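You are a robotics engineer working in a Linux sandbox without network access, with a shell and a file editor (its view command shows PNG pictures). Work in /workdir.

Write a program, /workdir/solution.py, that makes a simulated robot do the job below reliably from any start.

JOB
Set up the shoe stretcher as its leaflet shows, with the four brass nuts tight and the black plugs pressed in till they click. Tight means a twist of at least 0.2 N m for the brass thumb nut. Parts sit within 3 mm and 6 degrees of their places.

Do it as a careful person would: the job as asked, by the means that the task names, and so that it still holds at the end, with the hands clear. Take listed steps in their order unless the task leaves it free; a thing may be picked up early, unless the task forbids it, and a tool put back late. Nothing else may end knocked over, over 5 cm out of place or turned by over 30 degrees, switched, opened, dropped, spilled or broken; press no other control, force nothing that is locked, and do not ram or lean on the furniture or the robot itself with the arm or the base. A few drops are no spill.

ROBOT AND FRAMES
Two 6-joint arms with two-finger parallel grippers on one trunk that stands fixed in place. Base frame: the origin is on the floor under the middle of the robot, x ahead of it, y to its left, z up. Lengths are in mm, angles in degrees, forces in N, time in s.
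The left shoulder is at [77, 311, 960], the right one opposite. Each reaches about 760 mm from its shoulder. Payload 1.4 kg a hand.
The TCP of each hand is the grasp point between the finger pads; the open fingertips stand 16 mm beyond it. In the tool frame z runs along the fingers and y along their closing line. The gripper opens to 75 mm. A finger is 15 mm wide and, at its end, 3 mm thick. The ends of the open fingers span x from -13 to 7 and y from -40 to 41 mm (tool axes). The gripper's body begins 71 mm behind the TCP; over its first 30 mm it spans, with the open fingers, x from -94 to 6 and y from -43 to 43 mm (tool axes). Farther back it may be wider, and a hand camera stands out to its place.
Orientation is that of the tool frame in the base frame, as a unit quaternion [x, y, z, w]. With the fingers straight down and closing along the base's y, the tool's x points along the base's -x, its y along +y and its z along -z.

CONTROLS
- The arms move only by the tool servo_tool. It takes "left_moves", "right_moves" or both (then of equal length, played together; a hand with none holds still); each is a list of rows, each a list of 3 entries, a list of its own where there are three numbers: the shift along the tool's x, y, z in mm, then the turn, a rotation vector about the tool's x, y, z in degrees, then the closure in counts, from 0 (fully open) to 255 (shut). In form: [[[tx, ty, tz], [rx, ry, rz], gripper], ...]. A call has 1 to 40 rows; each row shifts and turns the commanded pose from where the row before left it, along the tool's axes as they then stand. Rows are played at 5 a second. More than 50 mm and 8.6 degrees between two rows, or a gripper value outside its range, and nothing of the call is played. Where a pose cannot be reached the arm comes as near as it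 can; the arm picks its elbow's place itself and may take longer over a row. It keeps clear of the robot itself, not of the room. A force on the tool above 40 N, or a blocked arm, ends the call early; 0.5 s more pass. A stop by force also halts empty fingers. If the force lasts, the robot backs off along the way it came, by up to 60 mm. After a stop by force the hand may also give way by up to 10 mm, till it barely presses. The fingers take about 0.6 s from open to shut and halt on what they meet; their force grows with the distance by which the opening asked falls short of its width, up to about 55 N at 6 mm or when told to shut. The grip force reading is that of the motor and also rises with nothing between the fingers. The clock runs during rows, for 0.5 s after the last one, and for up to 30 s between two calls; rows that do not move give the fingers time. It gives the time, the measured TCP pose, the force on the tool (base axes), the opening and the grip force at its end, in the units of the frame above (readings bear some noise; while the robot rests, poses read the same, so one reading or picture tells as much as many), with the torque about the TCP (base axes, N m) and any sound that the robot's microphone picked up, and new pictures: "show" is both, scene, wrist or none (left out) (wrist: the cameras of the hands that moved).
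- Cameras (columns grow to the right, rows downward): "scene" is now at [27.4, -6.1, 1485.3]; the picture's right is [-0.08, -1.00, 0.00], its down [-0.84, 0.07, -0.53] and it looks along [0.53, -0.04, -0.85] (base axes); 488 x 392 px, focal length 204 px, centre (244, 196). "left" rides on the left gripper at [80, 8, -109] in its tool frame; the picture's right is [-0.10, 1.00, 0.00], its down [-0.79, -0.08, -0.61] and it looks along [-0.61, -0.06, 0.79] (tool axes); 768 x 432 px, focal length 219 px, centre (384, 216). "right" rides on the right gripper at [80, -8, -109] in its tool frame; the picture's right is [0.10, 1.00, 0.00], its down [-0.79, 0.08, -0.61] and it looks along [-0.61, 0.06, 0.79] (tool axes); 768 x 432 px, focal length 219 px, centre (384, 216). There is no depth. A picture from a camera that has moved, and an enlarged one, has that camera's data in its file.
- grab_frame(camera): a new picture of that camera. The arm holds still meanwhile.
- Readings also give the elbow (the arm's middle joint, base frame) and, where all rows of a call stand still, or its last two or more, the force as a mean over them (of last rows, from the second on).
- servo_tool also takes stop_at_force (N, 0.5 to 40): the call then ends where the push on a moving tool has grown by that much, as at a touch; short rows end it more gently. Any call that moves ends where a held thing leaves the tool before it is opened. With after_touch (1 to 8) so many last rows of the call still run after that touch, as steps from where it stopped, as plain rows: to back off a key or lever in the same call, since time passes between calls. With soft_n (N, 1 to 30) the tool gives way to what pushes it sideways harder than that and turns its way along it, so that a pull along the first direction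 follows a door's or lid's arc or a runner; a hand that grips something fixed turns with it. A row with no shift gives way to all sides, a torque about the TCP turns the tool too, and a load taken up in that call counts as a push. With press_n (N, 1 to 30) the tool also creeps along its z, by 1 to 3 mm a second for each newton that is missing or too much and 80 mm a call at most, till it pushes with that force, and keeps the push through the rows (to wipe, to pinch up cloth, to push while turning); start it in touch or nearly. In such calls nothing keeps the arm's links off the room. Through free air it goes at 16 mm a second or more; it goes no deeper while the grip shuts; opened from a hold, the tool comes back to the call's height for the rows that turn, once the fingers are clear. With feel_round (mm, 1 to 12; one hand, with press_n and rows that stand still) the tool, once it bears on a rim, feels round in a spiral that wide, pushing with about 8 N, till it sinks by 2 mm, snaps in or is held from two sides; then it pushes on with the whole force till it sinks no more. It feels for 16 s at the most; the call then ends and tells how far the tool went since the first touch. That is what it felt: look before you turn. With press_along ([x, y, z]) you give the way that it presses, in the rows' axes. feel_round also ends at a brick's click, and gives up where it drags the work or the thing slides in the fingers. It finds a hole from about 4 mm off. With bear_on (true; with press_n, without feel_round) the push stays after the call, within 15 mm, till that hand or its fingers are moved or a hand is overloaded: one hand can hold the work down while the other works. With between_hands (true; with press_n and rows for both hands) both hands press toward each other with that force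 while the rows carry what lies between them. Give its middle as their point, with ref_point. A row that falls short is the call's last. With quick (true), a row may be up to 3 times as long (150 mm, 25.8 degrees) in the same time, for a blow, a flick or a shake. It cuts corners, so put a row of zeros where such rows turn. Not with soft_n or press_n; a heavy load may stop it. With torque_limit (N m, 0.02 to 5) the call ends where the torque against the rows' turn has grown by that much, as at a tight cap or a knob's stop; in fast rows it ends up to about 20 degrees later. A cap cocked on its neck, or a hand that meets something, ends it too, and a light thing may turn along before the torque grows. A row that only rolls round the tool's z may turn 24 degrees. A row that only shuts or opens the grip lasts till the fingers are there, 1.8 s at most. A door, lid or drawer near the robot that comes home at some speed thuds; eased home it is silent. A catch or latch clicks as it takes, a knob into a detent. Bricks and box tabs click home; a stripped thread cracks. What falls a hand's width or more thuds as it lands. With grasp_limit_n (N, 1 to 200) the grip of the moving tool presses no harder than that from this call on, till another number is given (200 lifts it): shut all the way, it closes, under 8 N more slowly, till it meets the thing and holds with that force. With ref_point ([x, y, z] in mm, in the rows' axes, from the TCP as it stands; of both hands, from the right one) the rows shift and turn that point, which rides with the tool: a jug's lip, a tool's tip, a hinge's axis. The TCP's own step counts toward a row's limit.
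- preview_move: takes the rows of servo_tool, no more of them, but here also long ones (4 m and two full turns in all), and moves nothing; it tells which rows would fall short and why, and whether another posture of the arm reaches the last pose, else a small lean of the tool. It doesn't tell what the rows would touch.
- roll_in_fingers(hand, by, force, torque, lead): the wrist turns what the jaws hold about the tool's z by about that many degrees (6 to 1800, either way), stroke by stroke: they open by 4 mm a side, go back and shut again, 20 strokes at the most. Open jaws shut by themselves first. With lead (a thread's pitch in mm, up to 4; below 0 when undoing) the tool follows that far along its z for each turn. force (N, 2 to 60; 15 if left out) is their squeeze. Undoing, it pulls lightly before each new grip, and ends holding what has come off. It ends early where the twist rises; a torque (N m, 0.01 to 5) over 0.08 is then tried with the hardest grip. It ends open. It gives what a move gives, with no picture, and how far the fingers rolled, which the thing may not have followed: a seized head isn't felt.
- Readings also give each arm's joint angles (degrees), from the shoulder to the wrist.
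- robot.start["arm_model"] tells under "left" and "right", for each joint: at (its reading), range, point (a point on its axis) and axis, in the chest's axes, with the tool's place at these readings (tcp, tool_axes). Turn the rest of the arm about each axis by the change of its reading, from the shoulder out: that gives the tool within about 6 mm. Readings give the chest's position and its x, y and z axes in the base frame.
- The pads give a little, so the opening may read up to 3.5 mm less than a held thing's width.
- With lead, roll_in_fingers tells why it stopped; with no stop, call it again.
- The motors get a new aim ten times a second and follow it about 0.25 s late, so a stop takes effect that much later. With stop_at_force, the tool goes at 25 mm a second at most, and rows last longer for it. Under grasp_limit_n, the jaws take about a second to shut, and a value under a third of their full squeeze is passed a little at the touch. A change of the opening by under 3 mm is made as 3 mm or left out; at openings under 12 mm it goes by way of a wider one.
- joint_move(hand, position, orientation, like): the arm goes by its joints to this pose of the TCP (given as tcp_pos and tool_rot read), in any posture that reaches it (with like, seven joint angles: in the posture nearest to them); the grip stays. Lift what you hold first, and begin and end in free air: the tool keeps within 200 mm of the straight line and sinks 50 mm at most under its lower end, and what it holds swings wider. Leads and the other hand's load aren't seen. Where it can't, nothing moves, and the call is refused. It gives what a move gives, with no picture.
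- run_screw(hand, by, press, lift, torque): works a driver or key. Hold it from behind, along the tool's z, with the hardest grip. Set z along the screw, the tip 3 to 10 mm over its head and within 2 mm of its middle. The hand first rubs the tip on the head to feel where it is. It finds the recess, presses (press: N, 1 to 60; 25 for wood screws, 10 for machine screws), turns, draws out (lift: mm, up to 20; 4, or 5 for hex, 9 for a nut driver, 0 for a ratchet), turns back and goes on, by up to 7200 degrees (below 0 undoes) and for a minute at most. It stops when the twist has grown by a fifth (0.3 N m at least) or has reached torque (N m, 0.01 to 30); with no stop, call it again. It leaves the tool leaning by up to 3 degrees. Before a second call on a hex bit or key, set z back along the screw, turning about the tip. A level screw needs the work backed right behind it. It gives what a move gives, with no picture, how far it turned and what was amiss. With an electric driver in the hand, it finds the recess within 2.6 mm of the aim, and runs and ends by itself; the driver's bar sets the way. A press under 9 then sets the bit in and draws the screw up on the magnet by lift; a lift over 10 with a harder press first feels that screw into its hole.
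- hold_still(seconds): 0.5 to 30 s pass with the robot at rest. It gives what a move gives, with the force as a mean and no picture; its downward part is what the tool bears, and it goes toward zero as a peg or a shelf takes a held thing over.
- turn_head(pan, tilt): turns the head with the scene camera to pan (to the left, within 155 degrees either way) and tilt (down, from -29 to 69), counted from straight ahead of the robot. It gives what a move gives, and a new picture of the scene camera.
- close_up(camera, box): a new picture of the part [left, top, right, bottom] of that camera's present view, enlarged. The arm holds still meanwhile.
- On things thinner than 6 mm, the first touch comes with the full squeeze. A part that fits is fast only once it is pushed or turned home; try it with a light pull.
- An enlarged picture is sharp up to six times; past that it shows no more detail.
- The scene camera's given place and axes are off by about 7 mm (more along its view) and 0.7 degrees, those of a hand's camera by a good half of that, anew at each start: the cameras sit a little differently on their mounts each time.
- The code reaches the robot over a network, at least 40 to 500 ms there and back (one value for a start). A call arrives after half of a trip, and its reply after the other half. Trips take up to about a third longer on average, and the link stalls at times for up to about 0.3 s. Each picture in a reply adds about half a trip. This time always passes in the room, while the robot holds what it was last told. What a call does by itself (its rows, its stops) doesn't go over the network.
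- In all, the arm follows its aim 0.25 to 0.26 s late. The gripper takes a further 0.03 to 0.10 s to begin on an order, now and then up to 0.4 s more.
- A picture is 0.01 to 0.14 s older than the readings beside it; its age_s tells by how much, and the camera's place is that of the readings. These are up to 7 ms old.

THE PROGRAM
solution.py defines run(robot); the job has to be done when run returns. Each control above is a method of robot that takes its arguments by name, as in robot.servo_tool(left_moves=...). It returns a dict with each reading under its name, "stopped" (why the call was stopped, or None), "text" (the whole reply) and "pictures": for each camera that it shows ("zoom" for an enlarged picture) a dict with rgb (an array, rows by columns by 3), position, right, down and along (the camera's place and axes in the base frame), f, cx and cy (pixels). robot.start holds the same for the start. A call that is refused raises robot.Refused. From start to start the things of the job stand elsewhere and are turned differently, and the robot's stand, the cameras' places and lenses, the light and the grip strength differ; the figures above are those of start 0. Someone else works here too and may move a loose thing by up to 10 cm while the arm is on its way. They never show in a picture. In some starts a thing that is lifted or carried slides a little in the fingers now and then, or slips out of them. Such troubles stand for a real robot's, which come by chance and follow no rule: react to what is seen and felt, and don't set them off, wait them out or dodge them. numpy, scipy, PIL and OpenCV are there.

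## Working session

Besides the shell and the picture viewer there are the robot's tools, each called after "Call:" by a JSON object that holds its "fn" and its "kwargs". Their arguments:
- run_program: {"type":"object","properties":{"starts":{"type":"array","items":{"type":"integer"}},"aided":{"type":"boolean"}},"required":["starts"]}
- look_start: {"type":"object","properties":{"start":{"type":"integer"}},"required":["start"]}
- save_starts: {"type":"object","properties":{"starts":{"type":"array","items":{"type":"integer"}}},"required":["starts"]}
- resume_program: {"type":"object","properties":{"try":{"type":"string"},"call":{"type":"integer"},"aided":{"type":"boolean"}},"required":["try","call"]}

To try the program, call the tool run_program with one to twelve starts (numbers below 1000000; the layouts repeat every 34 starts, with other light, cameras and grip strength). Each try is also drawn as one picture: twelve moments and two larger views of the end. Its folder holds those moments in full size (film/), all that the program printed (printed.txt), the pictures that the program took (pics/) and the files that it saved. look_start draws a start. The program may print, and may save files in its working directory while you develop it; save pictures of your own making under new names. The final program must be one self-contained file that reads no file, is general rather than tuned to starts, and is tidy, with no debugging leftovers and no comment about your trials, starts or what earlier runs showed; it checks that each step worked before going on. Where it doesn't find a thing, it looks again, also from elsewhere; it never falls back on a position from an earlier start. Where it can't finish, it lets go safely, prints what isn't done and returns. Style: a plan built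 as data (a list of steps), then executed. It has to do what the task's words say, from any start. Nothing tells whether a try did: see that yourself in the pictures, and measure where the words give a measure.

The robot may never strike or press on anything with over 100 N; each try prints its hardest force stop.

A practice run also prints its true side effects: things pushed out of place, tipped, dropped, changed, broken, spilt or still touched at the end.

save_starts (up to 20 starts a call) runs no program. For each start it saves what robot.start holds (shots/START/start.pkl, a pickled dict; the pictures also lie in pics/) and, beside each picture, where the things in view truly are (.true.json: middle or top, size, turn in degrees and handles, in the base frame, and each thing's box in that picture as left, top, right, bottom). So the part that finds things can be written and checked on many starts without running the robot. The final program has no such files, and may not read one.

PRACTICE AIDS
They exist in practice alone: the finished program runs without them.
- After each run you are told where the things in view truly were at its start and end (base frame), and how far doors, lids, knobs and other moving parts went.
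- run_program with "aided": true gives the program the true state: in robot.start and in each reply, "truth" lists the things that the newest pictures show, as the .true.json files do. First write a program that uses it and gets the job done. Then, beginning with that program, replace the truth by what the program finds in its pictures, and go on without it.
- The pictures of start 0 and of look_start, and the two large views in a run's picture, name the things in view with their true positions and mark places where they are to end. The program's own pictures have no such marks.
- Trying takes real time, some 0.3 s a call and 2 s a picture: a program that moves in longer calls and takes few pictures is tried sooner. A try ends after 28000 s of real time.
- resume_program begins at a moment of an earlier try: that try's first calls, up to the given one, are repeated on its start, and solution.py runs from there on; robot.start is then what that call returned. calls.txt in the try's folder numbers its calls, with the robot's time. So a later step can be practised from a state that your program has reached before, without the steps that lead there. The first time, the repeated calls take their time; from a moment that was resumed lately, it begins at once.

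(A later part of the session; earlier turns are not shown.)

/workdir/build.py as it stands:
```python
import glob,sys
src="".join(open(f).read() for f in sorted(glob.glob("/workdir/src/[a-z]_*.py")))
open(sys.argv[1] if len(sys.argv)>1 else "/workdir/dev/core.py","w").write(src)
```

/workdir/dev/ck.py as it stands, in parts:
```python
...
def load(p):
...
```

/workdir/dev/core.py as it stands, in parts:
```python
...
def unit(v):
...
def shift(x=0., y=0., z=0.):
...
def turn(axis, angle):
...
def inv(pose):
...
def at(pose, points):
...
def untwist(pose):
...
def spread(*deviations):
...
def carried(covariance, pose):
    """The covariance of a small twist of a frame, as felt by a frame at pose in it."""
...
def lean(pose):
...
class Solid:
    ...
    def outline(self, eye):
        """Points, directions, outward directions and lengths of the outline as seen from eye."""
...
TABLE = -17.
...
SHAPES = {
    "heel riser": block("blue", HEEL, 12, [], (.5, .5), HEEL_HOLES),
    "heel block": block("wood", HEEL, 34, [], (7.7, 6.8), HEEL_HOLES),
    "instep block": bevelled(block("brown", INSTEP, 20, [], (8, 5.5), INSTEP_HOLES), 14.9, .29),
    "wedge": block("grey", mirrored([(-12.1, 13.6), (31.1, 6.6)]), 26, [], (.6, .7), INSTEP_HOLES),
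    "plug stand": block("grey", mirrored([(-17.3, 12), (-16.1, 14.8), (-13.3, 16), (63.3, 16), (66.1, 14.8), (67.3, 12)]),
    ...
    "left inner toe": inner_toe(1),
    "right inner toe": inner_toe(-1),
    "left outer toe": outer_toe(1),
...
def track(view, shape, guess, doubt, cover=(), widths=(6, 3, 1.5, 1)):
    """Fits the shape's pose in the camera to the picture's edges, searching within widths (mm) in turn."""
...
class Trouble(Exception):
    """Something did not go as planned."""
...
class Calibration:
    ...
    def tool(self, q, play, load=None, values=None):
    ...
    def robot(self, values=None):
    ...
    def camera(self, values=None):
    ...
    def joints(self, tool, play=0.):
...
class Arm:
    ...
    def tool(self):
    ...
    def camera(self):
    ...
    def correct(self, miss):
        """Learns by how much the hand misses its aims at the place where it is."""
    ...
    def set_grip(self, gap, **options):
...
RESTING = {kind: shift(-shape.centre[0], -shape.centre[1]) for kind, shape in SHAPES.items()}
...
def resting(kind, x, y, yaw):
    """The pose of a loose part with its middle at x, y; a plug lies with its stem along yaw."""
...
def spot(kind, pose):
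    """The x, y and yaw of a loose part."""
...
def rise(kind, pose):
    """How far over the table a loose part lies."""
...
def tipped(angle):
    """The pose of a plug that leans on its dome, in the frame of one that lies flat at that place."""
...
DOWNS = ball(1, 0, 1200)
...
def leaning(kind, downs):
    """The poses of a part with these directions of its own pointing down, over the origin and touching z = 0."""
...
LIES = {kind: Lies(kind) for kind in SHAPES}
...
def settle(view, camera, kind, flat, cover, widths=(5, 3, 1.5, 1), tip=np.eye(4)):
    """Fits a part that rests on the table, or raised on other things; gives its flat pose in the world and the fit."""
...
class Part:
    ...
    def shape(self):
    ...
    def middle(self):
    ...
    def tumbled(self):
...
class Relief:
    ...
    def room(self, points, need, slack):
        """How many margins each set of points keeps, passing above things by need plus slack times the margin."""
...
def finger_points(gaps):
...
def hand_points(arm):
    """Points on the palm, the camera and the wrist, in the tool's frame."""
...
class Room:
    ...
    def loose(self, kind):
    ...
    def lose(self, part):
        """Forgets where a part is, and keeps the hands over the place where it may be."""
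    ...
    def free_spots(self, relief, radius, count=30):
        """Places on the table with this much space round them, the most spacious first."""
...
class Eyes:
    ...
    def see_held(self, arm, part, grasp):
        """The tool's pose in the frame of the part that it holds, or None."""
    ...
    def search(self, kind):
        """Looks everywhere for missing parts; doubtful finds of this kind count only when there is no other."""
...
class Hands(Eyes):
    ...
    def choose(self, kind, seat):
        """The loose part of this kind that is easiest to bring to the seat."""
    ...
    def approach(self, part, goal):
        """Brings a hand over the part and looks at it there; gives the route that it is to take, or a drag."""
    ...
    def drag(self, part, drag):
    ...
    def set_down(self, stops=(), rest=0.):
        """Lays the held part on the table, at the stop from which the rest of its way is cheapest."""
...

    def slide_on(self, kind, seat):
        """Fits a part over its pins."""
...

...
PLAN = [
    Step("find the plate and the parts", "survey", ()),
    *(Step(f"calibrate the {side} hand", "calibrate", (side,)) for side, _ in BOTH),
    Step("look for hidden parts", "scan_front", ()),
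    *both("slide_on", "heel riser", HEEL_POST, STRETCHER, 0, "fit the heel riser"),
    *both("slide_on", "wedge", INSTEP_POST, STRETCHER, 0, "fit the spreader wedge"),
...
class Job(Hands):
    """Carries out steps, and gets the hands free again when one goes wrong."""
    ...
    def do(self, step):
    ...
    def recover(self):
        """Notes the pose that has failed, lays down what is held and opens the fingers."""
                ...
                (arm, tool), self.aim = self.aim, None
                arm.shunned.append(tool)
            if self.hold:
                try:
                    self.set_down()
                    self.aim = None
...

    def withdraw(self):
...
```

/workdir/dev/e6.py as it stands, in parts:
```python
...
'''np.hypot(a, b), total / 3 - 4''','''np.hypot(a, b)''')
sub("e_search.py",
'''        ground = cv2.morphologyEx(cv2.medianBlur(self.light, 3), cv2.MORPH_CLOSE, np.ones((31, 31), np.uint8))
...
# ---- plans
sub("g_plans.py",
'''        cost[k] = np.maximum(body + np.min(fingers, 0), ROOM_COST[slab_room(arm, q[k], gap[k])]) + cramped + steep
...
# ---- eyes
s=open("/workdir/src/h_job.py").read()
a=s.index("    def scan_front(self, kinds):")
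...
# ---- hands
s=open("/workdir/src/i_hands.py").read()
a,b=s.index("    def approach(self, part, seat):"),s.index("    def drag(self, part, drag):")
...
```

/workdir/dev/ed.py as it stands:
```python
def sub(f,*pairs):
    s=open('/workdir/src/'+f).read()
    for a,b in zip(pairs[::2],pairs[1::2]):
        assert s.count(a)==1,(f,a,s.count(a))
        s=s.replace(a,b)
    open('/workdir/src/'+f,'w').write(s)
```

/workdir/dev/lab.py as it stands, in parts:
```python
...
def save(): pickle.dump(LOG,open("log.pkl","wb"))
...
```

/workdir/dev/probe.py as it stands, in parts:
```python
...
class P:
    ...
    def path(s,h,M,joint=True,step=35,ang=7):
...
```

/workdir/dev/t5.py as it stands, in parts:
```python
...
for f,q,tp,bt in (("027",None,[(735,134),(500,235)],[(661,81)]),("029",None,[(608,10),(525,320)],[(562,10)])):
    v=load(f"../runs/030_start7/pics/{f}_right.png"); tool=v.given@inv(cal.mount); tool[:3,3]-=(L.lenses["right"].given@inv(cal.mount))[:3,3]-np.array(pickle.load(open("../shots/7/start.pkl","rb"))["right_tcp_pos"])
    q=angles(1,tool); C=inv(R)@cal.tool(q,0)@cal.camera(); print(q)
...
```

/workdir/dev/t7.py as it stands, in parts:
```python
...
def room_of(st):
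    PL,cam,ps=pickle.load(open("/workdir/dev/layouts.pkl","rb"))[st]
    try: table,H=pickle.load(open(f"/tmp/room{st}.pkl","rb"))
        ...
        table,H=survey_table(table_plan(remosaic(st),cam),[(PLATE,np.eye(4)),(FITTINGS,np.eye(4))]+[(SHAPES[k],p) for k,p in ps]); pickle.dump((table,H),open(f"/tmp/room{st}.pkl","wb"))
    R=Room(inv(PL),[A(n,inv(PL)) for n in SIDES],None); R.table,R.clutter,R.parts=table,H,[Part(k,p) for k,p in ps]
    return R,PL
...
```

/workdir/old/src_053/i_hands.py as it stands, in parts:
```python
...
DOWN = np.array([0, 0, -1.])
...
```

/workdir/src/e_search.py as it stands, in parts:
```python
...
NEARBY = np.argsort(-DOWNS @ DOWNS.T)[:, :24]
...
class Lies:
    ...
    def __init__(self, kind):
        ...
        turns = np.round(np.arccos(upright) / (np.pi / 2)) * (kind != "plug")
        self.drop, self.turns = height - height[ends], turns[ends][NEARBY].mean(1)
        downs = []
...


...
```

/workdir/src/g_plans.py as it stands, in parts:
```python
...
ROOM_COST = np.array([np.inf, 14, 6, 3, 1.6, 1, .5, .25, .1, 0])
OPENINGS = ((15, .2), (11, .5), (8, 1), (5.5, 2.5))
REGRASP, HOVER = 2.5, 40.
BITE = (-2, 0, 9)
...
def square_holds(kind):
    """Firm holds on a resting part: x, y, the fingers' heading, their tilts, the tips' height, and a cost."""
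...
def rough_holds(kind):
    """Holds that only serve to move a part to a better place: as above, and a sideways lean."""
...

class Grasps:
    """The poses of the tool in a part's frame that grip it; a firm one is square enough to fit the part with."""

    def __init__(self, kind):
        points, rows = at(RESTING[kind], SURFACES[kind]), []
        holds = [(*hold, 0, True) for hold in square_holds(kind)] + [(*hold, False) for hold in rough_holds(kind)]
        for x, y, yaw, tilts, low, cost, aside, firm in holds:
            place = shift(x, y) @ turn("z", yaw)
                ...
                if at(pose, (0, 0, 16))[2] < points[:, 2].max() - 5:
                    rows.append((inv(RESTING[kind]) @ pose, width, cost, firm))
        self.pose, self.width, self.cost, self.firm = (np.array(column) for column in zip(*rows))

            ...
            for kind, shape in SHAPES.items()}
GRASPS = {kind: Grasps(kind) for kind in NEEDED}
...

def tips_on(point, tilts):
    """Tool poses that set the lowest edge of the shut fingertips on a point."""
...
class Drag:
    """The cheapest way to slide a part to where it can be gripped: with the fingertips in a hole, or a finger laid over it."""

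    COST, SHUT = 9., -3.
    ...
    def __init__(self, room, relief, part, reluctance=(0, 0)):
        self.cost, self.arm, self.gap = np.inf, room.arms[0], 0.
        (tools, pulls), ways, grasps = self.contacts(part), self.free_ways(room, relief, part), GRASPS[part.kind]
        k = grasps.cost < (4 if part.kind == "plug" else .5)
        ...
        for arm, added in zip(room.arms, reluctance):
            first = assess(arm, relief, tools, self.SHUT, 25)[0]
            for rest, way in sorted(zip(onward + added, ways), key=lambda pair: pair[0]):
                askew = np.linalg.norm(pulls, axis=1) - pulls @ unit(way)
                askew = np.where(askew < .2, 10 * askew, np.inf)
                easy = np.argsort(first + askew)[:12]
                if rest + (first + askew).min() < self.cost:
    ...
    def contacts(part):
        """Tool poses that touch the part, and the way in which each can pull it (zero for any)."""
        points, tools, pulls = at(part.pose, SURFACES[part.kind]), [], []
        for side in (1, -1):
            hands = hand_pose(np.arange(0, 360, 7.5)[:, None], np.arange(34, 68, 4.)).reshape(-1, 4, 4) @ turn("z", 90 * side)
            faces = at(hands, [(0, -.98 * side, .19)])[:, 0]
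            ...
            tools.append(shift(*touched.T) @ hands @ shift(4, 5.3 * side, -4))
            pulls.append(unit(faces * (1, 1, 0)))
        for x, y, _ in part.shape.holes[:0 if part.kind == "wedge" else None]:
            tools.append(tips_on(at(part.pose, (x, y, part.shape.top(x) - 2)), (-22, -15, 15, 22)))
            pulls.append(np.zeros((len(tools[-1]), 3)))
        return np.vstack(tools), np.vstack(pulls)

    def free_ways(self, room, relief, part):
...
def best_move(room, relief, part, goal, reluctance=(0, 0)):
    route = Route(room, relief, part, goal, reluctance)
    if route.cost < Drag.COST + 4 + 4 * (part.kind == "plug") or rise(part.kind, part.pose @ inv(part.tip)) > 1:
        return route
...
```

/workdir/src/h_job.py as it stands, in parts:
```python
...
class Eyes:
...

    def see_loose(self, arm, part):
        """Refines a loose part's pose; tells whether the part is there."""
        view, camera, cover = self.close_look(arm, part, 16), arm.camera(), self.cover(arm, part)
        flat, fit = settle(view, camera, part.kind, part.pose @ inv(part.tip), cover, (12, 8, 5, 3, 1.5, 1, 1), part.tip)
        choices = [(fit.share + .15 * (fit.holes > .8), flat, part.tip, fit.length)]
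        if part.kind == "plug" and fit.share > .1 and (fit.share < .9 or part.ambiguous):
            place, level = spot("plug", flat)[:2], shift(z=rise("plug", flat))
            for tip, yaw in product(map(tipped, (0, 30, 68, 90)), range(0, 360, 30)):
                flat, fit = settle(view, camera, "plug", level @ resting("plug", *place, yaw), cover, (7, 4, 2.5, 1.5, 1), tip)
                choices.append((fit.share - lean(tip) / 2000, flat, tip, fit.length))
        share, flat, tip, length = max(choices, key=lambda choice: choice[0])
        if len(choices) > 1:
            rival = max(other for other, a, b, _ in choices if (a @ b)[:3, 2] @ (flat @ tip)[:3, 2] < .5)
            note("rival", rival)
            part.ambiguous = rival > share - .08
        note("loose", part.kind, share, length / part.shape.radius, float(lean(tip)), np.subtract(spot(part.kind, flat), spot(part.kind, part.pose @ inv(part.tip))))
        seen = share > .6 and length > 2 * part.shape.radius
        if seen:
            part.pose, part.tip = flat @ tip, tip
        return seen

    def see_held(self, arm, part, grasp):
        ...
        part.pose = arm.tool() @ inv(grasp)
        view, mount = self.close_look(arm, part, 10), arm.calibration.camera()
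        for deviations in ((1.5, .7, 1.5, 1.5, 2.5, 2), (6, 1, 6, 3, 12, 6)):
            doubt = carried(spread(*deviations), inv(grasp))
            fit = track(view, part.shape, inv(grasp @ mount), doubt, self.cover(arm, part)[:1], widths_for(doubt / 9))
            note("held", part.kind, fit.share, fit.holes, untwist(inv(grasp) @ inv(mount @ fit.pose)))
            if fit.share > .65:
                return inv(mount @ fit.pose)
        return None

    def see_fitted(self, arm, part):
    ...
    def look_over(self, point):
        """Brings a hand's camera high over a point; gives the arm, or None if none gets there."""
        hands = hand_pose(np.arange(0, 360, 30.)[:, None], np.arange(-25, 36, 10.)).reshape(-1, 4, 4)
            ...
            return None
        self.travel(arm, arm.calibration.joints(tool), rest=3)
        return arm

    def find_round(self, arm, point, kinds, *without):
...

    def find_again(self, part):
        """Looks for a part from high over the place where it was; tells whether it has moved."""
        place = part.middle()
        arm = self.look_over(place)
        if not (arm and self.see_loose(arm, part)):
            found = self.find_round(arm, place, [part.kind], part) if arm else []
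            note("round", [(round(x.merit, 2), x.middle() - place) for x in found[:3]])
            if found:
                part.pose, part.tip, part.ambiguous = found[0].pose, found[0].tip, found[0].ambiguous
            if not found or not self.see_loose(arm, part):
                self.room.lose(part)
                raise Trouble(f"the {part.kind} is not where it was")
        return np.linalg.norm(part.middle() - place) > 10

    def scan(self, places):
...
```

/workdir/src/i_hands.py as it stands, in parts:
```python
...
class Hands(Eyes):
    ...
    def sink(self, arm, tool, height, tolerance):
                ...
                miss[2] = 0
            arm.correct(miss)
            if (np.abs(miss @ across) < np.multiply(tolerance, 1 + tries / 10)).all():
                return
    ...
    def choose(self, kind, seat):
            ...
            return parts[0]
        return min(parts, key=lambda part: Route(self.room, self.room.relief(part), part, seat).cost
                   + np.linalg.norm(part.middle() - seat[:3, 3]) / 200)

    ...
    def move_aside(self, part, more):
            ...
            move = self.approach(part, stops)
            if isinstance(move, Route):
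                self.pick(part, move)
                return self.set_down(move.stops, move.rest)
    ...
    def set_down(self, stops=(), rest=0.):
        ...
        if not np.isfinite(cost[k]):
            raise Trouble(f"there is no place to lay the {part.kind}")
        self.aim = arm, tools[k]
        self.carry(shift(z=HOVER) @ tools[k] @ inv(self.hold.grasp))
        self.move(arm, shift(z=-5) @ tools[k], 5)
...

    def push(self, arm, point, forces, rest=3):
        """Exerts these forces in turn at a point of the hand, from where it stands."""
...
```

```bash
cd /workdir; cat > /tmp/e3.py <<'E'
import sys; sys.path.insert(0,"/workdir/dev")
from ed import sub
sub("g_plans.py",
'''class Grasps:
    """The poses of the tool in a part's frame that grip it; a firm one is square enough to fit the part with."""

    def __init__(self, kind):
        points, rows = at(RESTING[kind], SURFACES[kind]), []
        holds = [(*hold, 0, True) for hold in square_holds(kind)] + [(*hold, False) for hold in rough_holds(kind)]
''','''def turning_holds(points):
    """Holds on a part that lies the wrong way up, across wherever it is narrowest."""
    yaws, top = np.arange(0, 360, 5), points[:, 2].max()
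    lengths, widths = np.ptp(at(turn("z", -yaws), points), axis=1).T[:2]
    narrow = (widths < ndimage.minimum_filter(widths, 5, mode="wrap") + .02) & (widths < 66)
    for yaw, length in zip(yaws[narrow], lengths[narrow]):
        for ahead, low in product((0, -.2, .2), {2.5, max(top / 2 - 5, 2.5), max(top - 14, 2.5)}):
            yield (*(ahead * min(length, 70) * turn("z", yaw)[:2, 0]), yaw, (-35, -25, -10, 10, 25, 40, 52), low, 3 * abs(ahead), 0)


class Grasps:
    """The poses of the tool in a part's frame that grip it as it lies; a firm one is square enough to fit the part with."""

    def __init__(self, kind, tip=np.eye(4)):
        lying, rows = RESTING[kind] @ tip, []
        points = at(lying, SURFACES[kind])
        if lean(tip) > 1:
            holds = [(*hold, False) for hold in turning_holds(points)]
        else:
            holds = [(*hold, 0, True) for hold in square_holds(kind)] + [(*hold, False) for hold in rough_holds(kind)]
''',
"rows.append((inv(RESTING[kind]) @ pose, width, cost, firm))","rows.append((inv(lying) @ pose, width, cost, firm))",
'''def tips_on(point, tilts):''','''def releases(arm, kind, grasp, width):
    """With each of DOWNS pointing down: what it costs to let go of a part, and how high over the table it then is."""
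    hand = at(grasp, np.vstack([finger_points(width + OPENINGS[2][0]), hand_points(arm)]))
    height = np.maximum((hand @ DOWNS.T).max(0) + 6 - (SHAPES[kind].points @ DOWNS.T).max(0), 3)
    aside, ahead = (DOWNS @ grasp[:3, 1:3]).T
    return np.where(ahead > .3, 8 * LIES[kind].turns + (height + LIES[kind].drop) / 6 + 2 * np.abs(aside), np.inf), height


class Turn:
    """The cheapest way to take a part that lies the wrong way up, so that it can be let go nearer to its proper side."""

    firm, stops, rest = False, (), 0.

    def __init__(self, room, relief, part, reluctance):
        grasps = Grasps(part.kind, part.tip)
        tools = part.pose @ grasps.pose
        costs, gaps = np.swapaxes([assess(arm, relief, tools, grasps.width) for arm in room.arms], 0, 1)
        costs += grasps.cost + np.array(reluctance)[:, None]
        for g in np.flatnonzero(np.isfinite(costs).any(0)):
            costs[:, g] += releases(room.arms[0], part.kind, grasps.pose[g], grasps.width[g])[0].min() - 8
        a, g = np.unravel_index(costs.argmin(), costs.shape)
        self.cost, self.arm, self.tool, self.gap = costs[a, g], room.arms[a], tools[g], gaps[a, g]
        self.grasp, self.width = grasps.pose[g], grasps.width[g]


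def tips_on(point, tilts):''',
'''    """The cheapest way to slide a part to where it can be gripped: with the fingertips in a hole, or a finger laid over it."""
''','''    """The cheapest way to slide a part to where it can be gripped, with a finger laid over its edge."""
''',
'''        (tools, pulls), ways, grasps = self.contacts(part)''','''        (tools, pulls, levers), ways, grasps = self.contacts(part)''',
'''            first = assess(arm, relief, tools, self.SHUT, 25)[0]
''','''            first = assess(arm, relief, tools, self.SHUT, 25)[0]
''',
'''                askew = np.linalg.norm(pulls, axis=1) - pulls @ unit(way)
                askew = np.where(askew < .2, 10 * askew, np.inf)
''','''                askew = 1 - pulls @ unit(way)
                askew = np.where(askew < .2, 10 * askew + np.abs(np.cross(levers, unit(way))[:, 2]) / 5, np.inf)
''',
'''        """Tool poses that touch the part, and the way in which each can pull it (zero for any)."""
        points, tools, pulls = at(part.pose, SURFACES[part.kind]), [], []
''','''        """Tool poses that touch the part, the way in which each pulls it, and where it touches, from the part's middle."""
        points, tools, pulls, levers = at(part.pose, SURFACES[part.kind]), [], [], []
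''',
"np.arange(34, 68, 4.))","np.arange(14, 68, 4.))",
'''            pulls.append(unit(faces * (1, 1, 0)))
        for x, y, _ in part.shape.holes[:0 if part.kind == "wedge" else None]:
            tools.append(tips_on(at(part.pose, (x, y, part.shape.top(x) - 2)), (-22, -15, 15, 22)))
            pulls.append(np.zeros((len(tools[-1]), 3)))
        return np.vstack(tools), np.vstack(pulls)
''','''            pulls.append(unit(faces * (1, 1, 0)))
            levers.append(touched - part.middle())
        return np.vstack(tools), np.vstack(pulls), np.vstack(levers)
''',
'''    route = Route(room, relief, part, goal, reluctance)
    if route.cost < Drag.COST''','''    route = Turn(room, relief, part, reluctance) if part.tumbled() else Route(room, relief, part, goal, reluctance)
    if route.cost < Drag.COST''')

sub("h_job.py",
'''    def see_loose(self, arm, part):
        """Refines a loose part's pose; tells whether the part is there."""
''','''    def see_loose(self, arm, part, least=.78):
        """Refines a loose part's pose, and which way up it lies; tells whether the part is there."""
''',
'''        choices = [(fit.share + .15 * (fit.holes > .8), flat, part.tip, fit.length)]
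        if part.kind == "plug" and fit.share > .1 and (fit.share < .9 or part.ambiguous):
            place, level = spot("plug", flat)[:2], shift(z=rise("plug", flat))
            for tip, yaw in product(map(tipped, (0, 30, 68, 90)), range(0, 360, 30)):
                flat, fit = settle(view, camera, "plug", level @ resting("plug", *place, yaw), cover, (7, 4, 2.5, 1.5, 1), tip)
                choices.append((fit.share - lean(tip) / 2000, flat, tip, fit.length))
        share, flat, tip, length = max(choices, key=lambda choice: choice[0])
        if len(choices) > 1:
            rival = max(other for other, a, b, _ in choices if (a @ b)[:3, 2] @ (flat @ tip)[:3, 2] < .5)
            note("rival", rival)
            part.ambiguous = rival > share - .08
        note("loose", part.kind, share, length / part.shape.radius, float(lean(tip)), np.subtract(spot(part.kind, flat), spot(part.kind, part.pose @ inv(part.tip))))
        seen = share > .6 and length > 2 * part.shape.radius
        if seen:
            part.pose, part.tip = flat @ tip, tip
        return seen
''','''        choices, rivals = [(fit.share, flat, part.tip, fit)], []
        (*place, yaw), level = spot(part.kind, flat), shift(z=rise(part.kind, flat))
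        if part.kind != "plug":
            rivals = [(tip, yaw, .1) for tip in (np.eye(4), *LIES[part.kind].tips) if tip[2, 2] * part.tip[2, 2] < -.9]
        elif fit.share > .1 and (fit.share < .9 or part.ambiguous):
            rivals = [(tipped(angle), yaw, angle / 2000) for angle in (0, 30, 68, 90) for yaw in range(0, 360, 30)]
        for tip, yaw, handicap in rivals:
            flat, fit = settle(view, camera, part.kind, level @ resting(part.kind, *place, yaw), cover, (7, 4, 2.5, 1.5, 1), tip)
            choices.append((fit.share - handicap, flat, tip, fit))
        share, flat, tip, fit = max(choices, key=lambda choice: choice[0])
        if rivals:
            rival = max(other for other, a, b, _ in choices if (a @ b)[:3, 2] @ (flat @ tip)[:3, 2] < .5)
            note("rival", share, rival)
            part.ambiguous = rival > share - .08
        note("loose", part.kind, fit.share, fit.holes, fit.length / part.shape.radius, float(lean(tip)), np.subtract(spot(part.kind, flat), spot(part.kind, part.pose @ inv(part.tip))))
        seen = fit.share + .15 * (fit.holes > .8) > least and fit.length > 2 * part.shape.radius
        if seen:
            part.pose, part.tip = flat @ tip, tip
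        return seen
''',
'''        view, mount = self.close_look(arm, part, 10), arm.calibration.camera()
        for deviations in ((1.5, .7, 1.5, 1.5, 2.5, 2), (6, 1, 6, 3, 12, 6)):
            doubt = carried(spread(*deviations), inv(grasp))
            fit = track(view, part.shape, inv(grasp @ mount), doubt, self.cover(arm, part)[:1], widths_for(doubt / 9))
            note("held", part.kind, fit.share, fit.holes, untwist(inv(grasp) @ inv(mount @ fit.pose)))
            if fit.share > .65:
                return inv(mount @ fit.pose)
        return None
''','''        view, mount, fits = self.close_look(arm, part, 10), arm.calibration.camera(), []
        for deviations in ((1.5, .7, 1.5, 1.5, 2.5, 2), (6, 1, 6, 3, 12, 6)):
            doubt = carried(spread(*deviations), inv(grasp))
            fits.append(track(view, part.shape, inv(grasp @ mount), doubt, self.cover(arm, part)[:1], widths_for(doubt / 9)))
            note("held", part.kind, fits[-1].share, fits[-1].holes, untwist(inv(grasp) @ inv(mount @ fits[-1].pose)))
        fit = fits[0] if fits[0].share > fits[1].share - .06 else fits[1]
        # The polished wedge mirrors what is round it, which hides much of its outline.
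        return inv(mount @ fit.pose) if fit.share > (.25 if part.kind == "wedge" else .55) else None
''',
'''        self.travel(arm, arm.calibration.joints(tool), rest=3)
        return arm
''','''        arm.shunned.append(tool)
        self.travel(arm, arm.calibration.joints(tool), rest=3)
        return arm
''',
'''        """Brings a hand's camera high over a point; gives the arm, or None if none gets there."""''',
'''        """Brings a hand's camera high over a point, to a new place each time; gives the arm, or None if none gets there."""''',
'''    def find_again(self, part):
        """Looks for a part from high over the place where it was; tells whether it has moved."""
        place = part.middle()
        arm = self.look_over(place)
        if not (arm and self.see_loose(arm, part)):
            found = self.find_round(arm, place, [part.kind], part) if arm else []
            note("round", [(round(x.merit, 2), x.middle() - place) for x in found[:3]])
            if found:
                part.pose, part.tip, part.ambiguous = found[0].pose, found[0].tip, found[0].ambiguous
            if not found or not self.see_loose(arm, part):
                self.room.lose(part)
                raise Trouble(f"the {part.kind} is not where it was")
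        return np.linalg.norm(part.middle() - place) > 10
''','''    def find_again(self, part, fallen=False):
        """Looks for a part from high over the place where it was; tells whether it has moved."""
        place, tip = part.middle(), part.tip
        arm = self.look_over(place)
        if fallen or not (arm and self.see_loose(arm, part)):
            found = self.find_round(arm, place, [part.kind], part) if arm else []
            note("round", [(round(float(x.merit), 2), round(float(lean(x.tip))), x.middle() - place) for x in found[:3]])
            if found:
                part.pose, part.tip, part.ambiguous = found[0].pose, found[0].tip, found[0].ambiguous
            if not found or not self.see_loose(arm, part, .6):
                self.room.lose(part)
                raise Trouble(f"the {part.kind} is not where it was")
        return np.linalg.norm(part.middle() - place) > 10 or lean(inv(tip) @ part.tip) > 1
''')

sub("i_hands.py",
'''            arm.correct(miss)
            if (np.abs(miss @ across)''','''            if tries and miss[2] > 5 and arm.force[2] > 8:
                raise Trouble("the fingers have come down on something")
            arm.correct(miss)
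            if (np.abs(miss @ across)''',
'''        return min(parts, key=lambda part: Route(self.room, self.room.relief(part), part, seat).cost
''','''        return min(parts, key=lambda part: Route(self.room, self.room.relief(part), part, seat).cost
''',
'''            if isinstance(move, Route):
                self.pick(part, move)''','''            if not isinstance(move, Drag):
                self.pick(part, move)''',
'''            raise Trouble(f"there is no place to lay the {part.kind}")
        self.aim = arm, tools[k]
''','''            return self.tip_off()
        self.aim = arm, tools[k]
''',
'''    def push(self, arm, point, forces, rest=3):''','''    def tip_off(self):
        """Lets go of a part that cannot be laid flat, low over the table and leaning toward its proper side."""
        hold, arm, part, relief = self.hold, self.hold.arm, self.hold.part, self.room.relief(self.hold.part)
        costs, heights = releases(arm, part.kind, hold.grasp, hold.width)
        best = np.argsort(costs)[:40:2]
        spots = np.array([shift(x, y, TABLE) @ turn("z", np.arange(0, 360, 20.))
                          for x, y in self.room.free_spots(relief, 30, 6)]).reshape(-1, 1, 4, 4)
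        poses = spots @ shift(z=heights[best]) @ leaning(part.kind, DOWNS[best])
        cost, gap = assess(arm, relief, poses @ hold.grasp, hold.width)
        cost += costs[best] + ROOM_COST[relief.room(at(poses, SURFACES[part.kind]), 0, 0)] + np.arange(len(spots))[:, None] / 36
        if not np.isfinite(cost).any():
            raise Trouble(f"there is no place to lay the {part.kind}")
        k = np.unravel_index(cost.argmin(), cost.shape)
        note("tip off", cost[k], DOWNS[best[k[1]]], heights[best[k[1]]], float(LIES[part.kind].turns[best[k[1]]]), DOWNS[best[k[1]]] @ hold.grasp[:3, :3])
        self.aim = arm, poses[k] @ hold.grasp
        self.carry(shift(z=HOVER) @ poses[k])
        self.move(arm, shift(z=-3) @ poses[k] @ hold.grasp, 5)
        part.pose, self.hold = hold.pose(), None
        arm.set_grip(min(hold.width + 20, 75))
        self.move(arm, shift(z=15) @ arm.tool() @ shift(z=-45), 4)
        self.find_again(part, fallen=True)

    def push(self, arm, point, forces, rest=3):''')
E
python3 /tmp/e3.py; python3 build.py; cd dev; sed -i 's/R.table,R.clutter,R.parts=table,H,\[Part(k,p) for k,p in ps\]/R.table,R.clutter,R.parts=table,H,[Part(k,p) for k,p in ps]/' t7.py; cat > t20.py <<'E'
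from ck import *
J=load("053_start12/ck/s3"); room=J.room
for kind in ["heel riser","wedge","heel block","instep block","left inner toe","left outer toe","nut"]:
    p=room.loose(kind)[0]; rel=room.relief(p); x,y=room.free_spots(rel,30)[0]
    for tip in LIES[kind].tips:
        out=[]
        for yaw in (0,100,230):
            p.pose=resting(kind,x,y,yaw)@tip; p.tip=tip; t=time.time()
            T=Turn(room,rel,p,(0,0)); c,h=releases(T.arm,kind,T.grasp,T.width); k=c.argmin()
            out.append("%.1f g%s w%.0f -> g%s h%.0f drop%.0f turns %.1f"%(T.cost,(-T.tool[2,:3]).round(1),T.width,(DOWNS[k]@T.grasp[:3,:3]).round(1),h[k],LIES[kind].drop[k],LIES[kind].turns[k]))
        print(kind,(inv(RESTING[kind]@tip)[:3,:3]@DOWN).round(1),"%.1fs"%(time.time()-t),*out,sep="\n     " if 0 else " | ")
E
python3 t20.py
```

```text
heel riser | [-0.1  1.   0. ] | 0.0s | -4.1 g[ 0.4 -0.   0.9] w16 -> g[-0.5 -0.   0.9] h3 drop8 turns 0.2 | inf g[-0.6 -0.   0.8] w16 -> g[0.7 0.  0.7] h3 drop0 turns 0.2 | -5.4 g[0.6 0.  0.8] w16 -> g[-0.6 -0.   0.8] h3 drop0 turns 0.2
heel riser | [-0. -1. -0.] | 0.0s | -4.0 g[0.4 0.  0.9] w15 -> g[-0.4  0.1  0.9] h3 drop8 turns 0.2 | inf g[-0.6  0.   0.8] w15 -> g[0.6 0.1 0.8] h3 drop0 turns 0.1 | -5.6 g[ 0.6 -0.   0.8] w15 -> g[-0.5 -0.1  0.8] h3 drop0 turns 0.1
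heel riser | [1. 0. 0.] | 0.0s | -5.7 g[ 0.8 -0.   0.6] w58 -> g[-0.6  0.   0.8] h7 drop0 turns 0.0 | -4.1 g[ 0.4 -0.   0.9] w14 -> g[0.9 0.  0.4] h3 drop8 turns 0.2 | -5.6 g[0.8 0.  0.6] w58 -> g[-0.6 -0.1  0.8] h3 drop4 turns 0.0
heel riser | [-1.  -0.1 -0. ] | 0.0s | -6.0 g[0.8 0.  0.6] w59 -> g[-0.6  0.   0.8] h3 drop2 turns 0.0 | -6.0 g[ 0.4 -0.   0.9] w14 -> g[0.2 0.  1. ] h3 drop0 turns 0.1 | -6.0 g[ 0.8 -0.   0.6] w59 -> g[-0.6  0.   0.8] h3 drop2 turns 0.0
wedge | [0.2 1.  0.1] | 0.0s | -6.7 g[-0.2 -0.   1. ] w46 -> g[ 0.8 -0.   0.6] h3 drop3 turns 0.0 | -6.3 g[ 0.6 -0.   0.8] w46 -> g[-0.6  0.   0.8] h3 drop3 turns 0.0 | -6.5 g[0.4 0.  0.9] w46 -> g[-0.7  0.   0.8] h3 drop3 turns 0.0
wedge | [ 0.2 -1.  -0. ] | 0.1s | -4.4 g[-0.2  0.   1. ] w47 -> g[0.8 0.  0.6] h3 drop3 turns 0.0 | -6.6 g[0.4 0.  0.9] w47 -> g[-0.6 -0.   0.8] h3 drop3 turns 0.0 | -6.5 g[0.4 0.  0.9] w47 -> g[-0.6  0.   0.8] h3 drop3 turns 0.0
wedge | [-1.  0.  0.] | 0.1s | -6.2 g[ 0.8 -0.   0.6] w28 -> g[-0.6  0.   0.8] h3 drop1 turns 0.0 | -4.4 g[ 0.2 -0.   1. ] w28 -> g[-0.6 -0.   0.8] h3 drop10 turns 0.0 | -6.4 g[ 0.8 -0.   0.6] w28 -> g[-0.6 -0.   0.8] h3 drop0 turns 0.0
wedge | [1. 0. 0.] | 0.1s | -6.4 g[ 0.8 -0.   0.6] w28 -> g[-0.6  0.   0.8] h3 drop0 turns 0.0 | -4.1 g[ 0.4 -0.   0.9] w27 -> g[0.2 0.9 0.3] h3 drop7 turns 0.0 | -6.1 g[0.8 0.  0.6] w28 -> g[-0.6  0.   0.8] h4 drop0 turns 0.0
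heel block | [ 0. -0.  1.] | 0.1s | 1.5 g[ 0.6 -0.   0.8] w58 -> g[-0.8 -0.   0.7] h3 drop0 turns 1.0 | -0.4 g[ 0.8 -0.   0.6] w58 -> g[-0.8  0.   0.5] h3 drop3 turns 0.6 | -0.4 g[ 0.8 -0.   0.6] w58 -> g[-0.8  0.   0.5] h3 drop3 turns 0.6
heel block | [-0.1  1.   0. ] | 0.1s | -3.7 g[-0.2 -0.   1. ] w37 -> g[ 0.  -0.9  0.3] h3 drop10 turns 0.0 | -3.8 g[0.2 0.  1. ] w37 -> g[-0.   0.9  0.3] h3 drop10 turns 0.0 | -3.8 g[0.2 0.  1. ] w37 -> g[-0.   0.9  0.3] h3 drop10 turns 0.0
heel block | [-0. -1. -0.] | 0.1s | -3.9 g[0.2 0.  1. ] w36 -> g[0.  0.9 0.4] h3 drop9 turns 0.0 | -3.9 g[ 0.2 -0.   1. ] w36 -> g[ 0.1 -0.9  0.3] h3 drop9 turns 0.0 | -3.9 g[ 0.2 -0.   1. ] w36 -> g[ 0.1 -0.9  0.3] h3 drop9 turns 0.0
heel block | [1. 0. 0.] | 0.1s | -5.3 g[-0.2 -0.   1. ] w59 -> g[ 0.9 -0.   0.5] h3 drop11 turns 0.0 | -6.4 g[0.8 0.  0.6] w59 -> g[-0.6  0.   0.8] h3 drop0 turns 0.0 | -6.4 g[0.8 0.  0.6] w59 -> g[-0.6  0.   0.8] h3 drop0 turns 0.0
heel block | [-1.  -0.1 -0. ] | 0.1s | -6.0 g[0.6 0.  0.8] w60 -> g[-0.7 -0.   0.7] h3 drop4 turns 0.0 | -6.7 g[-0.6 -0.   0.8] w60 -> g[0.8 0.  0.6] h3 drop0 turns 0.0 | -6.7 g[-0.6 -0.   0.8] w60 -> g[0.8 0.  0.6] h3 drop0 turns 0.0
instep block | [ 0. -0.  1.] | 0.0s | 8.9 g[ 0.6 -0.   0.8] w58 -> g[-0.9 -0.   0.3] h32 drop26 turns 0.4 | 6.3 g[ 0.8 -0.   0.6] w64 -> g[-0.8 -0.   0.7] h19 drop2 turns 0.6 | 1.6 g[ 0.6 -0.   0.8] w58 -> g[-0.9  0.   0.5] h15 drop1 turns 0.7
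instep block | [0.1 1.  0. ] | 0.0s | -3.2 g[0.4 0.  0.9] w21 -> g[ 0.2 -0.9  0.4] h3 drop11 turns 0.0 | -4.2 g[ 0.8 -0.   0.6] w65 -> g[-0.6 -0.   0.8] h3 drop2 turns 0.0 | -3.1 g[ 0.6 -0.   0.8] w21 -> g[0.2 0.9 0.3] h3 drop11 turns 0.0
instep block | [-1.  -0.1 -0. ] | 0.0s | -4.8 g[0.8 0.  0.6] w59 -> g[-0.6 -0.   0.8] h5 drop0 turns 0.0 | -3.3 g[ 0.4 -0.   0.9] w22 -> g[0.  1.  0.3] h3 drop9 turns 0.0 | -2.3 g[ 0.6 -0.   0.8] w59 -> g[ 0.8 -0.1  0.5] h3 drop2 turns 0.5
instep block | [ 0.1 -1.   0. ] | 0.0s | -3.2 g[ 0.4 -0.   0.9] w22 -> g[0.1 0.9 0.3] h3 drop11 turns 0.0 | -1.0 g[0.8 0.  0.6] w65 -> g[0.9 0.  0.4] h4 drop2 turns 0.5 | -3.0 g[0.6 0.  0.8] w22 -> g[ 0.3 -0.9  0.3] h3 drop12 turns 0.0
left inner toe | [ 0. -0.  1.] | 0.0s | 4.3 g[-0.2 -0.   1. ] w42 -> g[ 0.2 -0.9  0.4] h8 drop5 turns 1.0 | 4.6 g[-0.2 -0.   1. ] w42 -> g[0.1 0.9 0.3] h5 drop8 turns 1.0 | 4.3 g[ 0.4 -0.   0.9] w42 -> g[-0.1  0.9  0.4] h7 drop5 turns 1.0
left inner toe | [-0.1  1.  -0. ] | 0.1s | -4.3 g[0.2 0.  1. ] w28 -> g[ 0.1 -0.9  0.4] h3 drop7 turns 0.0 | -4.3 g[ 0.2 -0.   1. ] w28 -> g[0.  0.9 0.4] h3 drop7 turns 0.0 | -4.3 g[ 0.2 -0.   1. ] w28 -> g[0.  0.9 0.4] h3 drop7 turns 0.0
left inner toe | [-0. -1. -0.] | 0.1s | -4.4 g[0.2 0.  1. ] w28 -> g[0.  0.9 0.4] h3 drop6 turns 0.0 | -4.4 g[ 0.2 -0.   1. ] w28 -> g[ 0.1 -0.9  0.3] h3 drop6 turns 0.0 | -4.4 g[ 0.2 -0.   1. ] w28 -> g[ 0.1 -0.9  0.3] h3 drop6 turns 0.0
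left outer toe | [ 0. -0.  1.] | 0.0s | 5.0 g[ 0.4 -0.   0.9] w42 -> g[0.1 0.9 0.3] h9 drop2 turns 1.1 | 4.9 g[ 0.8 -0.   0.6] w42 -> g[-0.9 -0.   0.3] h3 drop54 turns 0.0 | 6.5 g[-0.4 -0.   0.9] w42 -> g[-0.   0.9  0.3] h5 drop7 turns 1.1
left outer toe | [-0.2 -1.  -0. ] | 0.0s | -4.1 g[ 0.4 -0.   0.9] w28 -> g[0.2 0.9 0.4] h3 drop7 turns 0.0 | inf g[-0.6  0.   0.8] w28 -> g[-0.3 -0.8  0.6] h6 drop11 turns 0.0 | -3.8 g[0.6 0.  0.8] w28 -> g[ 0.3 -0.9  0.4] h3 drop7 turns 0.0
left outer toe | [0.1 1.  0. ] | 0.0s | -3.9 g[0.4 0.  0.9] w27 -> g[ 0.2 -0.9  0.4] h3 drop8 turns 0.0 | inf g[-0.6 -0.   0.8] w27 -> g[-0.2  0.8  0.5] h3 drop12 turns 0.0 | -3.6 g[ 0.6 -0.   0.8] w27 -> g[0.3 0.9 0.3] h3 drop8 turns 0.0
nut | [ 0. -0.  1.] | 0.3s | 2.1 g[-0.6 -0.   0.8] w27 -> g[ 0.8 -0.   0.6] h3 drop0 turns 1.0 | 2.1 g[-0.6 -0.   0.8] w27 -> g[ 0.8 -0.   0.6] h3 drop0 turns 1.0 | 2.1 g[-0.6 -0.   0.8] w27 -> g[0.8 0.  0.6] h3 drop0 turns 1.0
nut | [ 1. -0. -0.] | 0.1s | -6.5 g[ 0.2 -0.   1. ] w27 -> g[ 0.8 -0.   0.6] h3 drop4 turns 0.0 | -6.5 g[ 0.2 -0.   1. ] w27 -> g[ 0.8 -0.   0.6] h3 drop4 turns 0.0 | -6.6 g[0.2 0.  1. ] w27 -> g[-0.6 -0.   0.8] h3 drop4 turns 0.0
```

```bash
cd /workdir; python3 - <<'E'
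import sys; sys.path.insert(0,"/workdir/dev")
from ed import sub
sub("e_search.py","self.drop, self.turns = height - height[ends], turns[ends][NEARBY].mean(1)","self.drop, self.turns = height - height[ends], np.maximum(turns[ends], turns[ends][NEARBY].mean(1))")
sub("g_plans.py","REGRASP, HOVER = 2.5, 40.","REGRASP, QUARTER_TURN, HOVER = 2.5, 8., 40.",
"    return np.where(ahead > .3, 8 * LIES[kind].turns + (height + LIES[kind].drop) / 6 + 2 * np.abs(aside), np.inf), height",
"    cost = QUARTER_TURN * LIES[kind].turns + (height + LIES[kind].drop) / 6 + 2 * np.abs(aside)\n    return np.where(ahead > .3, cost, np.inf), height",
"grasps.width[g])[0].min() - 8","grasps.width[g])[0].min() - QUARTER_TURN")
E
python3 build.py; cat dev/stub.py; cat > solution.py <<'E'
import sys; sys.path.insert(0,"/workdir/dev")
from lab import *
import lab
def run(robot):
    J=Job(robot)
    try:
        for st in PLAN[:4]: J.do(st)
        pick=int(abs(robot.start["right_tcp_pos"][1])*10)%2
        sets={0:["left outer toe","nut","heel block","wedge"],1:["right inner toe","instep block","wedge","nut","heel riser"]}[pick]
        for kind in sets:
          try:
            note("=====",kind)
            seat=[s.arguments[1] for s in PLAN if s.action=="slide_on" and s.arguments[0]==kind][0]
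            part=J.choose(kind,seat); L=LIES[kind]; true=L.turns.copy()
            for n in range(3):
                L.turns=true.max()-true
                try:
                    if part.tumbled(): m=J.approach(part,seat)
                    else:
                        m=J.approach(part,seat)
                        # steepest firm grasp
                        G=GRASPS[kind]; c=grip_costs(J.room,J.room.relief(part),part); a=J.arms.index(m.arm)
                        for g in np.flatnonzero(c[a]<6): c[a,g]+=releases(m.arm,kind,G.pose[g],G.width[g])[0].min()-30
                        g=c[a].argmin(); m.grasp,m.width=G.pose[g],G.width[g]
                        _,m.tool,m.gap=(x[0,0] for x in best_spin(m.arm,J.room.relief(part),kind,part.pose[None],G.pose[g,None],m.width))
                    J.pick(part,m); J.tip_off()
                finally: L.turns=true
                note("TUMBLED",kind,float(lean(part.tip)))
                if lean(part.tip)>(60 if kind in("wedge","heel riser") else 150): break
            for n in range(5):
                if not part.tumbled(): break
                m=J.approach(part,seat)
                if isinstance(m,Drag): J.drag(part,m); continue
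                J.pick(part,m); J.see_held(m.arm,part,J.hold.grasp); J.set_down(m.stops,m.rest)
                note("TURNED",kind,float(lean(part.tip)))
            J.find_again(part); note("END",kind,float(lean(part.tip)))
          except Trouble as t:
            note("TROUBLE",t); J.recover()
            try: J.search(kind)
            except Trouble as t: note("TROUBLE",t)
        J.withdraw()
    except Exception: traceback.print_exc(file=sys.stdout)
    save()
E
```

```text
import sys; sys.path.insert(0,"/workdir/dev")
from lab import *
def run(robot):
    go(robot)
```

Call:
{"fn": "run_program", "kwargs": {"starts": [0,4,9,10]}}

```text
start 0: the program ran to its end; ended at 987 s after 347 calls; force stops 0; side effects: none; picture: runs/054_start0/film.png
truly, at the start (base frame, mm): left outer toe half middle [616.0, 264.0, 753.0], turned -90.0 degrees; left inner toe half middle [627.0, 164.0, 753.0], turned -91.0 degrees; spreader wedge middle [702.0, 347.0, 753.0], turned 163.0 degrees; instep block middle [586.0, 365.0, 750.0], turned -16.0 degrees; heel riser middle [483.0, 220.0, 746.0], turned -94.0 degrees; heel block middle [347.0, 375.0, 757.0], turned 3.0 degrees; right outer toe half middle [690.0, -279.0, 753.0], turned -88.0 degrees; right inner toe half middle [621.0, -177.0, 753.0], turned -96.0 degrees; spreader wedge middle [481.0, -284.0, 753.0], turned 18.0 degrees; instep block middle [553.0, -285.0, 750.0], turned 8.0 degrees; heel riser middle [387.0, -185.0, 746.0], turned 106.0 degrees; heel block middle [401.0, -303.0, 757.0], turned -90.0 degrees; pressure plug middle [331.0, 269.0, 749.0], turned 94.0 degrees; pressure plug middle [514.0, 396.0, 749.0], turned 61.0 degrees; brass thumb nut middle [460.0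, 119.0, 747.0], turned 109.0 degrees; brass thumb nut middle [342.0, 6.0, 747.0], turned 72.0 degrees
truly, at the end (base frame, mm): left outer toe half middle [617.0, 262.0, 753.0], turned -88.0 degrees; left inner toe half middle [627.0, 164.0, 753.0], turned -91.0 degrees; spreader wedge middle [350.0, 476.0, 753.0], turned -172.0 degrees; instep block middle [580.0, 359.0, 750.0], turned 94.0 degrees; heel riser middle [485.0, 252.0, 776.0], turned 167.0 degrees; heel block middle [347.0, 375.0, 757.0], turned 3.0 degrees; right outer toe half middle [690.0, -279.0, 753.0], turned -88.0 degrees; right inner toe half middle [389.0, 210.0, 753.0], turned -24.0 degrees; spreader wedge middle [481.0, -284.0, 753.0], turned 18.0 degrees; instep block middle [553.0, -285.0, 750.0], turned 8.0 degrees; heel riser middle [387.0, -185.0, 746.0], turned 106.0 degrees; heel block middle [401.0, -303.0, 757.0], turned -90.0 degrees; pressure plug middle [514.0, 396.0, 749.0], turned 61.0 degrees; brass thumb nut middle [460.0, 119.0, 747.0], turned 109.0 degrees; brass thumb nut middle [348.0, 589.0, 753.0], turned -101.0 degrees; pressure plug middle [337.0, -412.0, 749.0], turned -147.0 degrees

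start 4: the program ran to its end; ended at 587 s after 243 calls; force stops 0; side effects: none; picture: runs/054_start4/film.png
truly, at the start (base frame, mm): left outer toe half middle [541.0, 377.0, 753.0], turned -79.0 degrees; left inner toe half middle [574.0, 235.0, 753.0], turned -80.0 degrees; spreader wedge middle [658.0, 438.0, 753.0], turned -55.0 degrees; instep block middle [289.0, 376.0, 750.0], turned -128.0 degrees; heel riser middle [385.0, 251.0, 746.0], turned 169.0 degrees; heel block middle [406.0, 367.0, 757.0], turned -98.0 degrees; right outer toe half middle [544.0, -184.0, 753.0], turned -90.0 degrees; right inner toe half middle [580.0, -120.0, 753.0], turned -88.0 degrees; spreader wedge middle [589.0, -273.0, 753.0], turned 10.0 degrees; instep block middle [740.0, -284.0, 750.0], turned 160.0 degrees; heel riser middle [431.0, -96.0, 746.0], turned -102.0 degrees; heel block middle [407.0, -202.0, 757.0], turned -80.0 degrees; pressure plug middle [589.0, 459.0, 749.0], turned -144.0 degrees; pressure plug middle [605.0, 514.0, 749.0], turned 6.0 degrees; brass thumb nut middle [454.0, 504.0, 747.0], turned 147.0 degrees; brass thumb nut middle [327.0, 506.0, 747.0], turned 128.0 degrees
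truly, at the end (base frame, mm): left outer toe half middle [546.0, 366.0, 753.0], turned -93.0 degrees; left inner toe half middle [574.0, 235.0, 753.0], turned -80.0 degrees; spreader wedge middle [513.0, 456.0, 753.0], turned 7.0 degrees; instep block middle [289.0, 376.0, 750.0], turned -128.0 degrees; heel riser middle [385.0, 251.0, 746.0], turned 169.0 degrees; heel block middle [401.0, 345.0, 776.0], turned 15.0 degrees; right outer toe half middle [544.0, -184.0, 753.0], turned -90.0 degrees; right inner toe half middle [580.0, -120.0, 753.0], turned -88.0 degrees; spreader wedge middle [589.0, -273.0, 753.0], turned 10.0 degrees; instep block middle [740.0, -284.0, 750.0], turned 160.0 degrees; heel riser middle [431.0, -96.0, 746.0], turned -102.0 degrees; heel block middle [407.0, -202.0, 757.0], turned -80.0 degrees; pressure plug middle [589.0, 459.0, 749.0], turned -144.0 degrees; pressure plug middle [605.0, 514.0, 749.0], turned 6.0 degrees; brass thumb nut middle [454.0, 504.0, 747.0], turned 147.0 degrees; brass thumb nut middle [327.0, 506.0, 747.0], turned 128.0 degrees

start 9: the program ran to its end; ended at 566 s after 262 calls; force stops 0; side effects: none; picture: runs/054_start9/film.png
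truly, at the start (base frame, mm): left outer toe half middle [596.0, 251.0, 753.0], turned -81.0 degrees; left inner toe half middle [597.0, 145.0, 753.0], turned -71.0 degrees; spreader wedge middle [400.0, 385.0, 753.0], turned 103.0 degrees; instep block middle [617.0, 367.0, 750.0], turned 159.0 degrees; heel riser middle [417.0, 166.0, 746.0], turned -109.0 degrees; heel block middle [449.0, 259.0, 757.0], turned -96.0 degrees; right outer toe half middle [578.0, -296.0, 753.0], turned -95.0 degrees; right inner toe half middle [616.0, -190.0, 753.0], turned -100.0 degrees; spreader wedge middle [638.0, -404.0, 753.0], turned 8.0 degrees; instep block middle [725.0, -372.0, 750.0], turned -39.0 degrees; heel riser middle [447.0, -199.0, 746.0], turned -111.0 degrees; heel block middle [445.0, -305.0, 757.0], turned -97.0 degrees; pressure plug middle [353.0, 253.0, 749.0], turned 151.0 degrees; pressure plug middle [495.0, 384.0, 749.0], turned 2.0 degrees; brass thumb nut middle [537.0, 320.0, 747.0], turned 58.0 degrees; brass thumb nut middle [334.0, 87.0, 747.0], turned 128.0 degrees
truly, at the end (base frame, mm): left outer toe half middle [620.0, 246.0, 753.0], turned 179.0 degrees; left inner toe half middle [597.0, 144.0, 753.0], turned -71.0 degrees; spreader wedge middle [365.0, 394.0, 750.0], turned -174.0 degrees; instep block middle [617.0, 367.0, 750.0], turned 159.0 degrees; heel riser middle [417.0, 166.0, 746.0], turned -109.0 degrees; heel block middle [462.0, 242.0, 776.0], turned 21.0 degrees; right outer toe half middle [578.0, -296.0, 753.0], turned -95.0 degrees; right inner toe half middle [616.0, -190.0, 753.0], turned -100.0 degrees; spreader wedge middle [638.0, -404.0, 753.0], turned 8.0 degrees; instep block middle [725.0, -372.0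, 750.0], turned -39.0 degrees; heel riser middle [447.0, -199.0, 746.0], turned -111.0 degrees; heel block middle [445.0, -305.0, 757.0], turned -97.0 degrees; pressure plug middle [495.0, 384.0, 749.0], turned 2.0 degrees; brass thumb nut middle [537.0, 320.0, 747.0], turned 58.0 degrees; brass thumb nut middle [534.0, 212.0, 747.0], turned 160.0 degrees; pressure plug middle [399.0, -427.0, 749.0], turned -89.0 degrees

start 10: the program ran to its end; ended at 481 s after 212 calls; force stops 0; side effects: none; picture: runs/054_start10/film.png
truly, at the start (base frame, mm): left outer toe half middle [535.0, 318.0, 753.0], turned -73.0 degrees; left inner toe half middle [555.0, 231.0, 753.0], turned -90.0 degrees; spreader wedge middle [694.0, 300.0, 753.0], turned 11.0 degrees; instep block middle [725.0, 441.0, 750.0], turned -95.0 degrees; heel riser middle [394.0, 265.0, 746.0], turned 101.0 degrees; heel block middle [396.0, 365.0, 757.0], turned -94.0 degrees; right outer toe half middle [542.0, -181.0, 753.0], turned -86.0 degrees; right inner toe half middle [555.0, -107.0, 753.0], turned -88.0 degrees; spreader wedge middle [293.0, -262.0, 753.0], turned -84.0 degrees; instep block middle [596.0, -275.0, 750.0], turned 101.0 degrees; heel riser middle [415.0, -129.0, 746.0], turned -172.0 degrees; heel block middle [317.0, -189.0, 757.0], turned -114.0 degrees; pressure plug middle [563.0, 398.0, 749.0], turned -157.0 degrees; pressure plug middle [377.0, 478.0, 749.0], turned 179.0 degrees; brass thumb nut middle [307.0, 554.0, 747.0], turned 128.0 degrees; brass thumb nut middle [324.0, 336.0, 747.0], turned -168.0 degrees
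truly, at the end (base frame, mm): left outer toe half middle [505.0, 456.0, 753.0], turned -87.0 degrees; left inner toe half middle [555.0, 231.0, 753.0], turned -90.0 degrees; spreader wedge middle [613.0, 326.0, 750.0], turned 28.0 degrees; instep block middle [725.0, 441.0, 750.0], turned -95.0 degrees; heel riser middle [394.0, 265.0, 746.0], turned 101.0 degrees; heel block middle [409.0, 360.0, 776.0], turned 137.0 degrees; right outer toe half middle [542.0, -181.0, 753.0], turned -86.0 degrees; right inner toe half middle [555.0, -107.0, 753.0], turned -88.0 degrees; spreader wedge middle [293.0, -262.0, 753.0], turned -84.0 degrees; instep block middle [596.0, -275.0, 750.0], turned 101.0 degrees; heel riser middle [415.0, -129.0, 746.0], turned -172.0 degrees; heel block middle [317.0, -189.0, 757.0], turned -114.0 degrees; pressure plug middle [563.0, 398.0, 749.0], turned -157.0 degrees; brass thumb nut middle [307.0, 554.0, 747.0], turned 128.0 degrees; brass thumb nut middle [324.0, 336.0, 747.0], turned -168.0 degrees; pressure plug middle [730.0, -286.0, 749.0], turned -143.0 degrees
```

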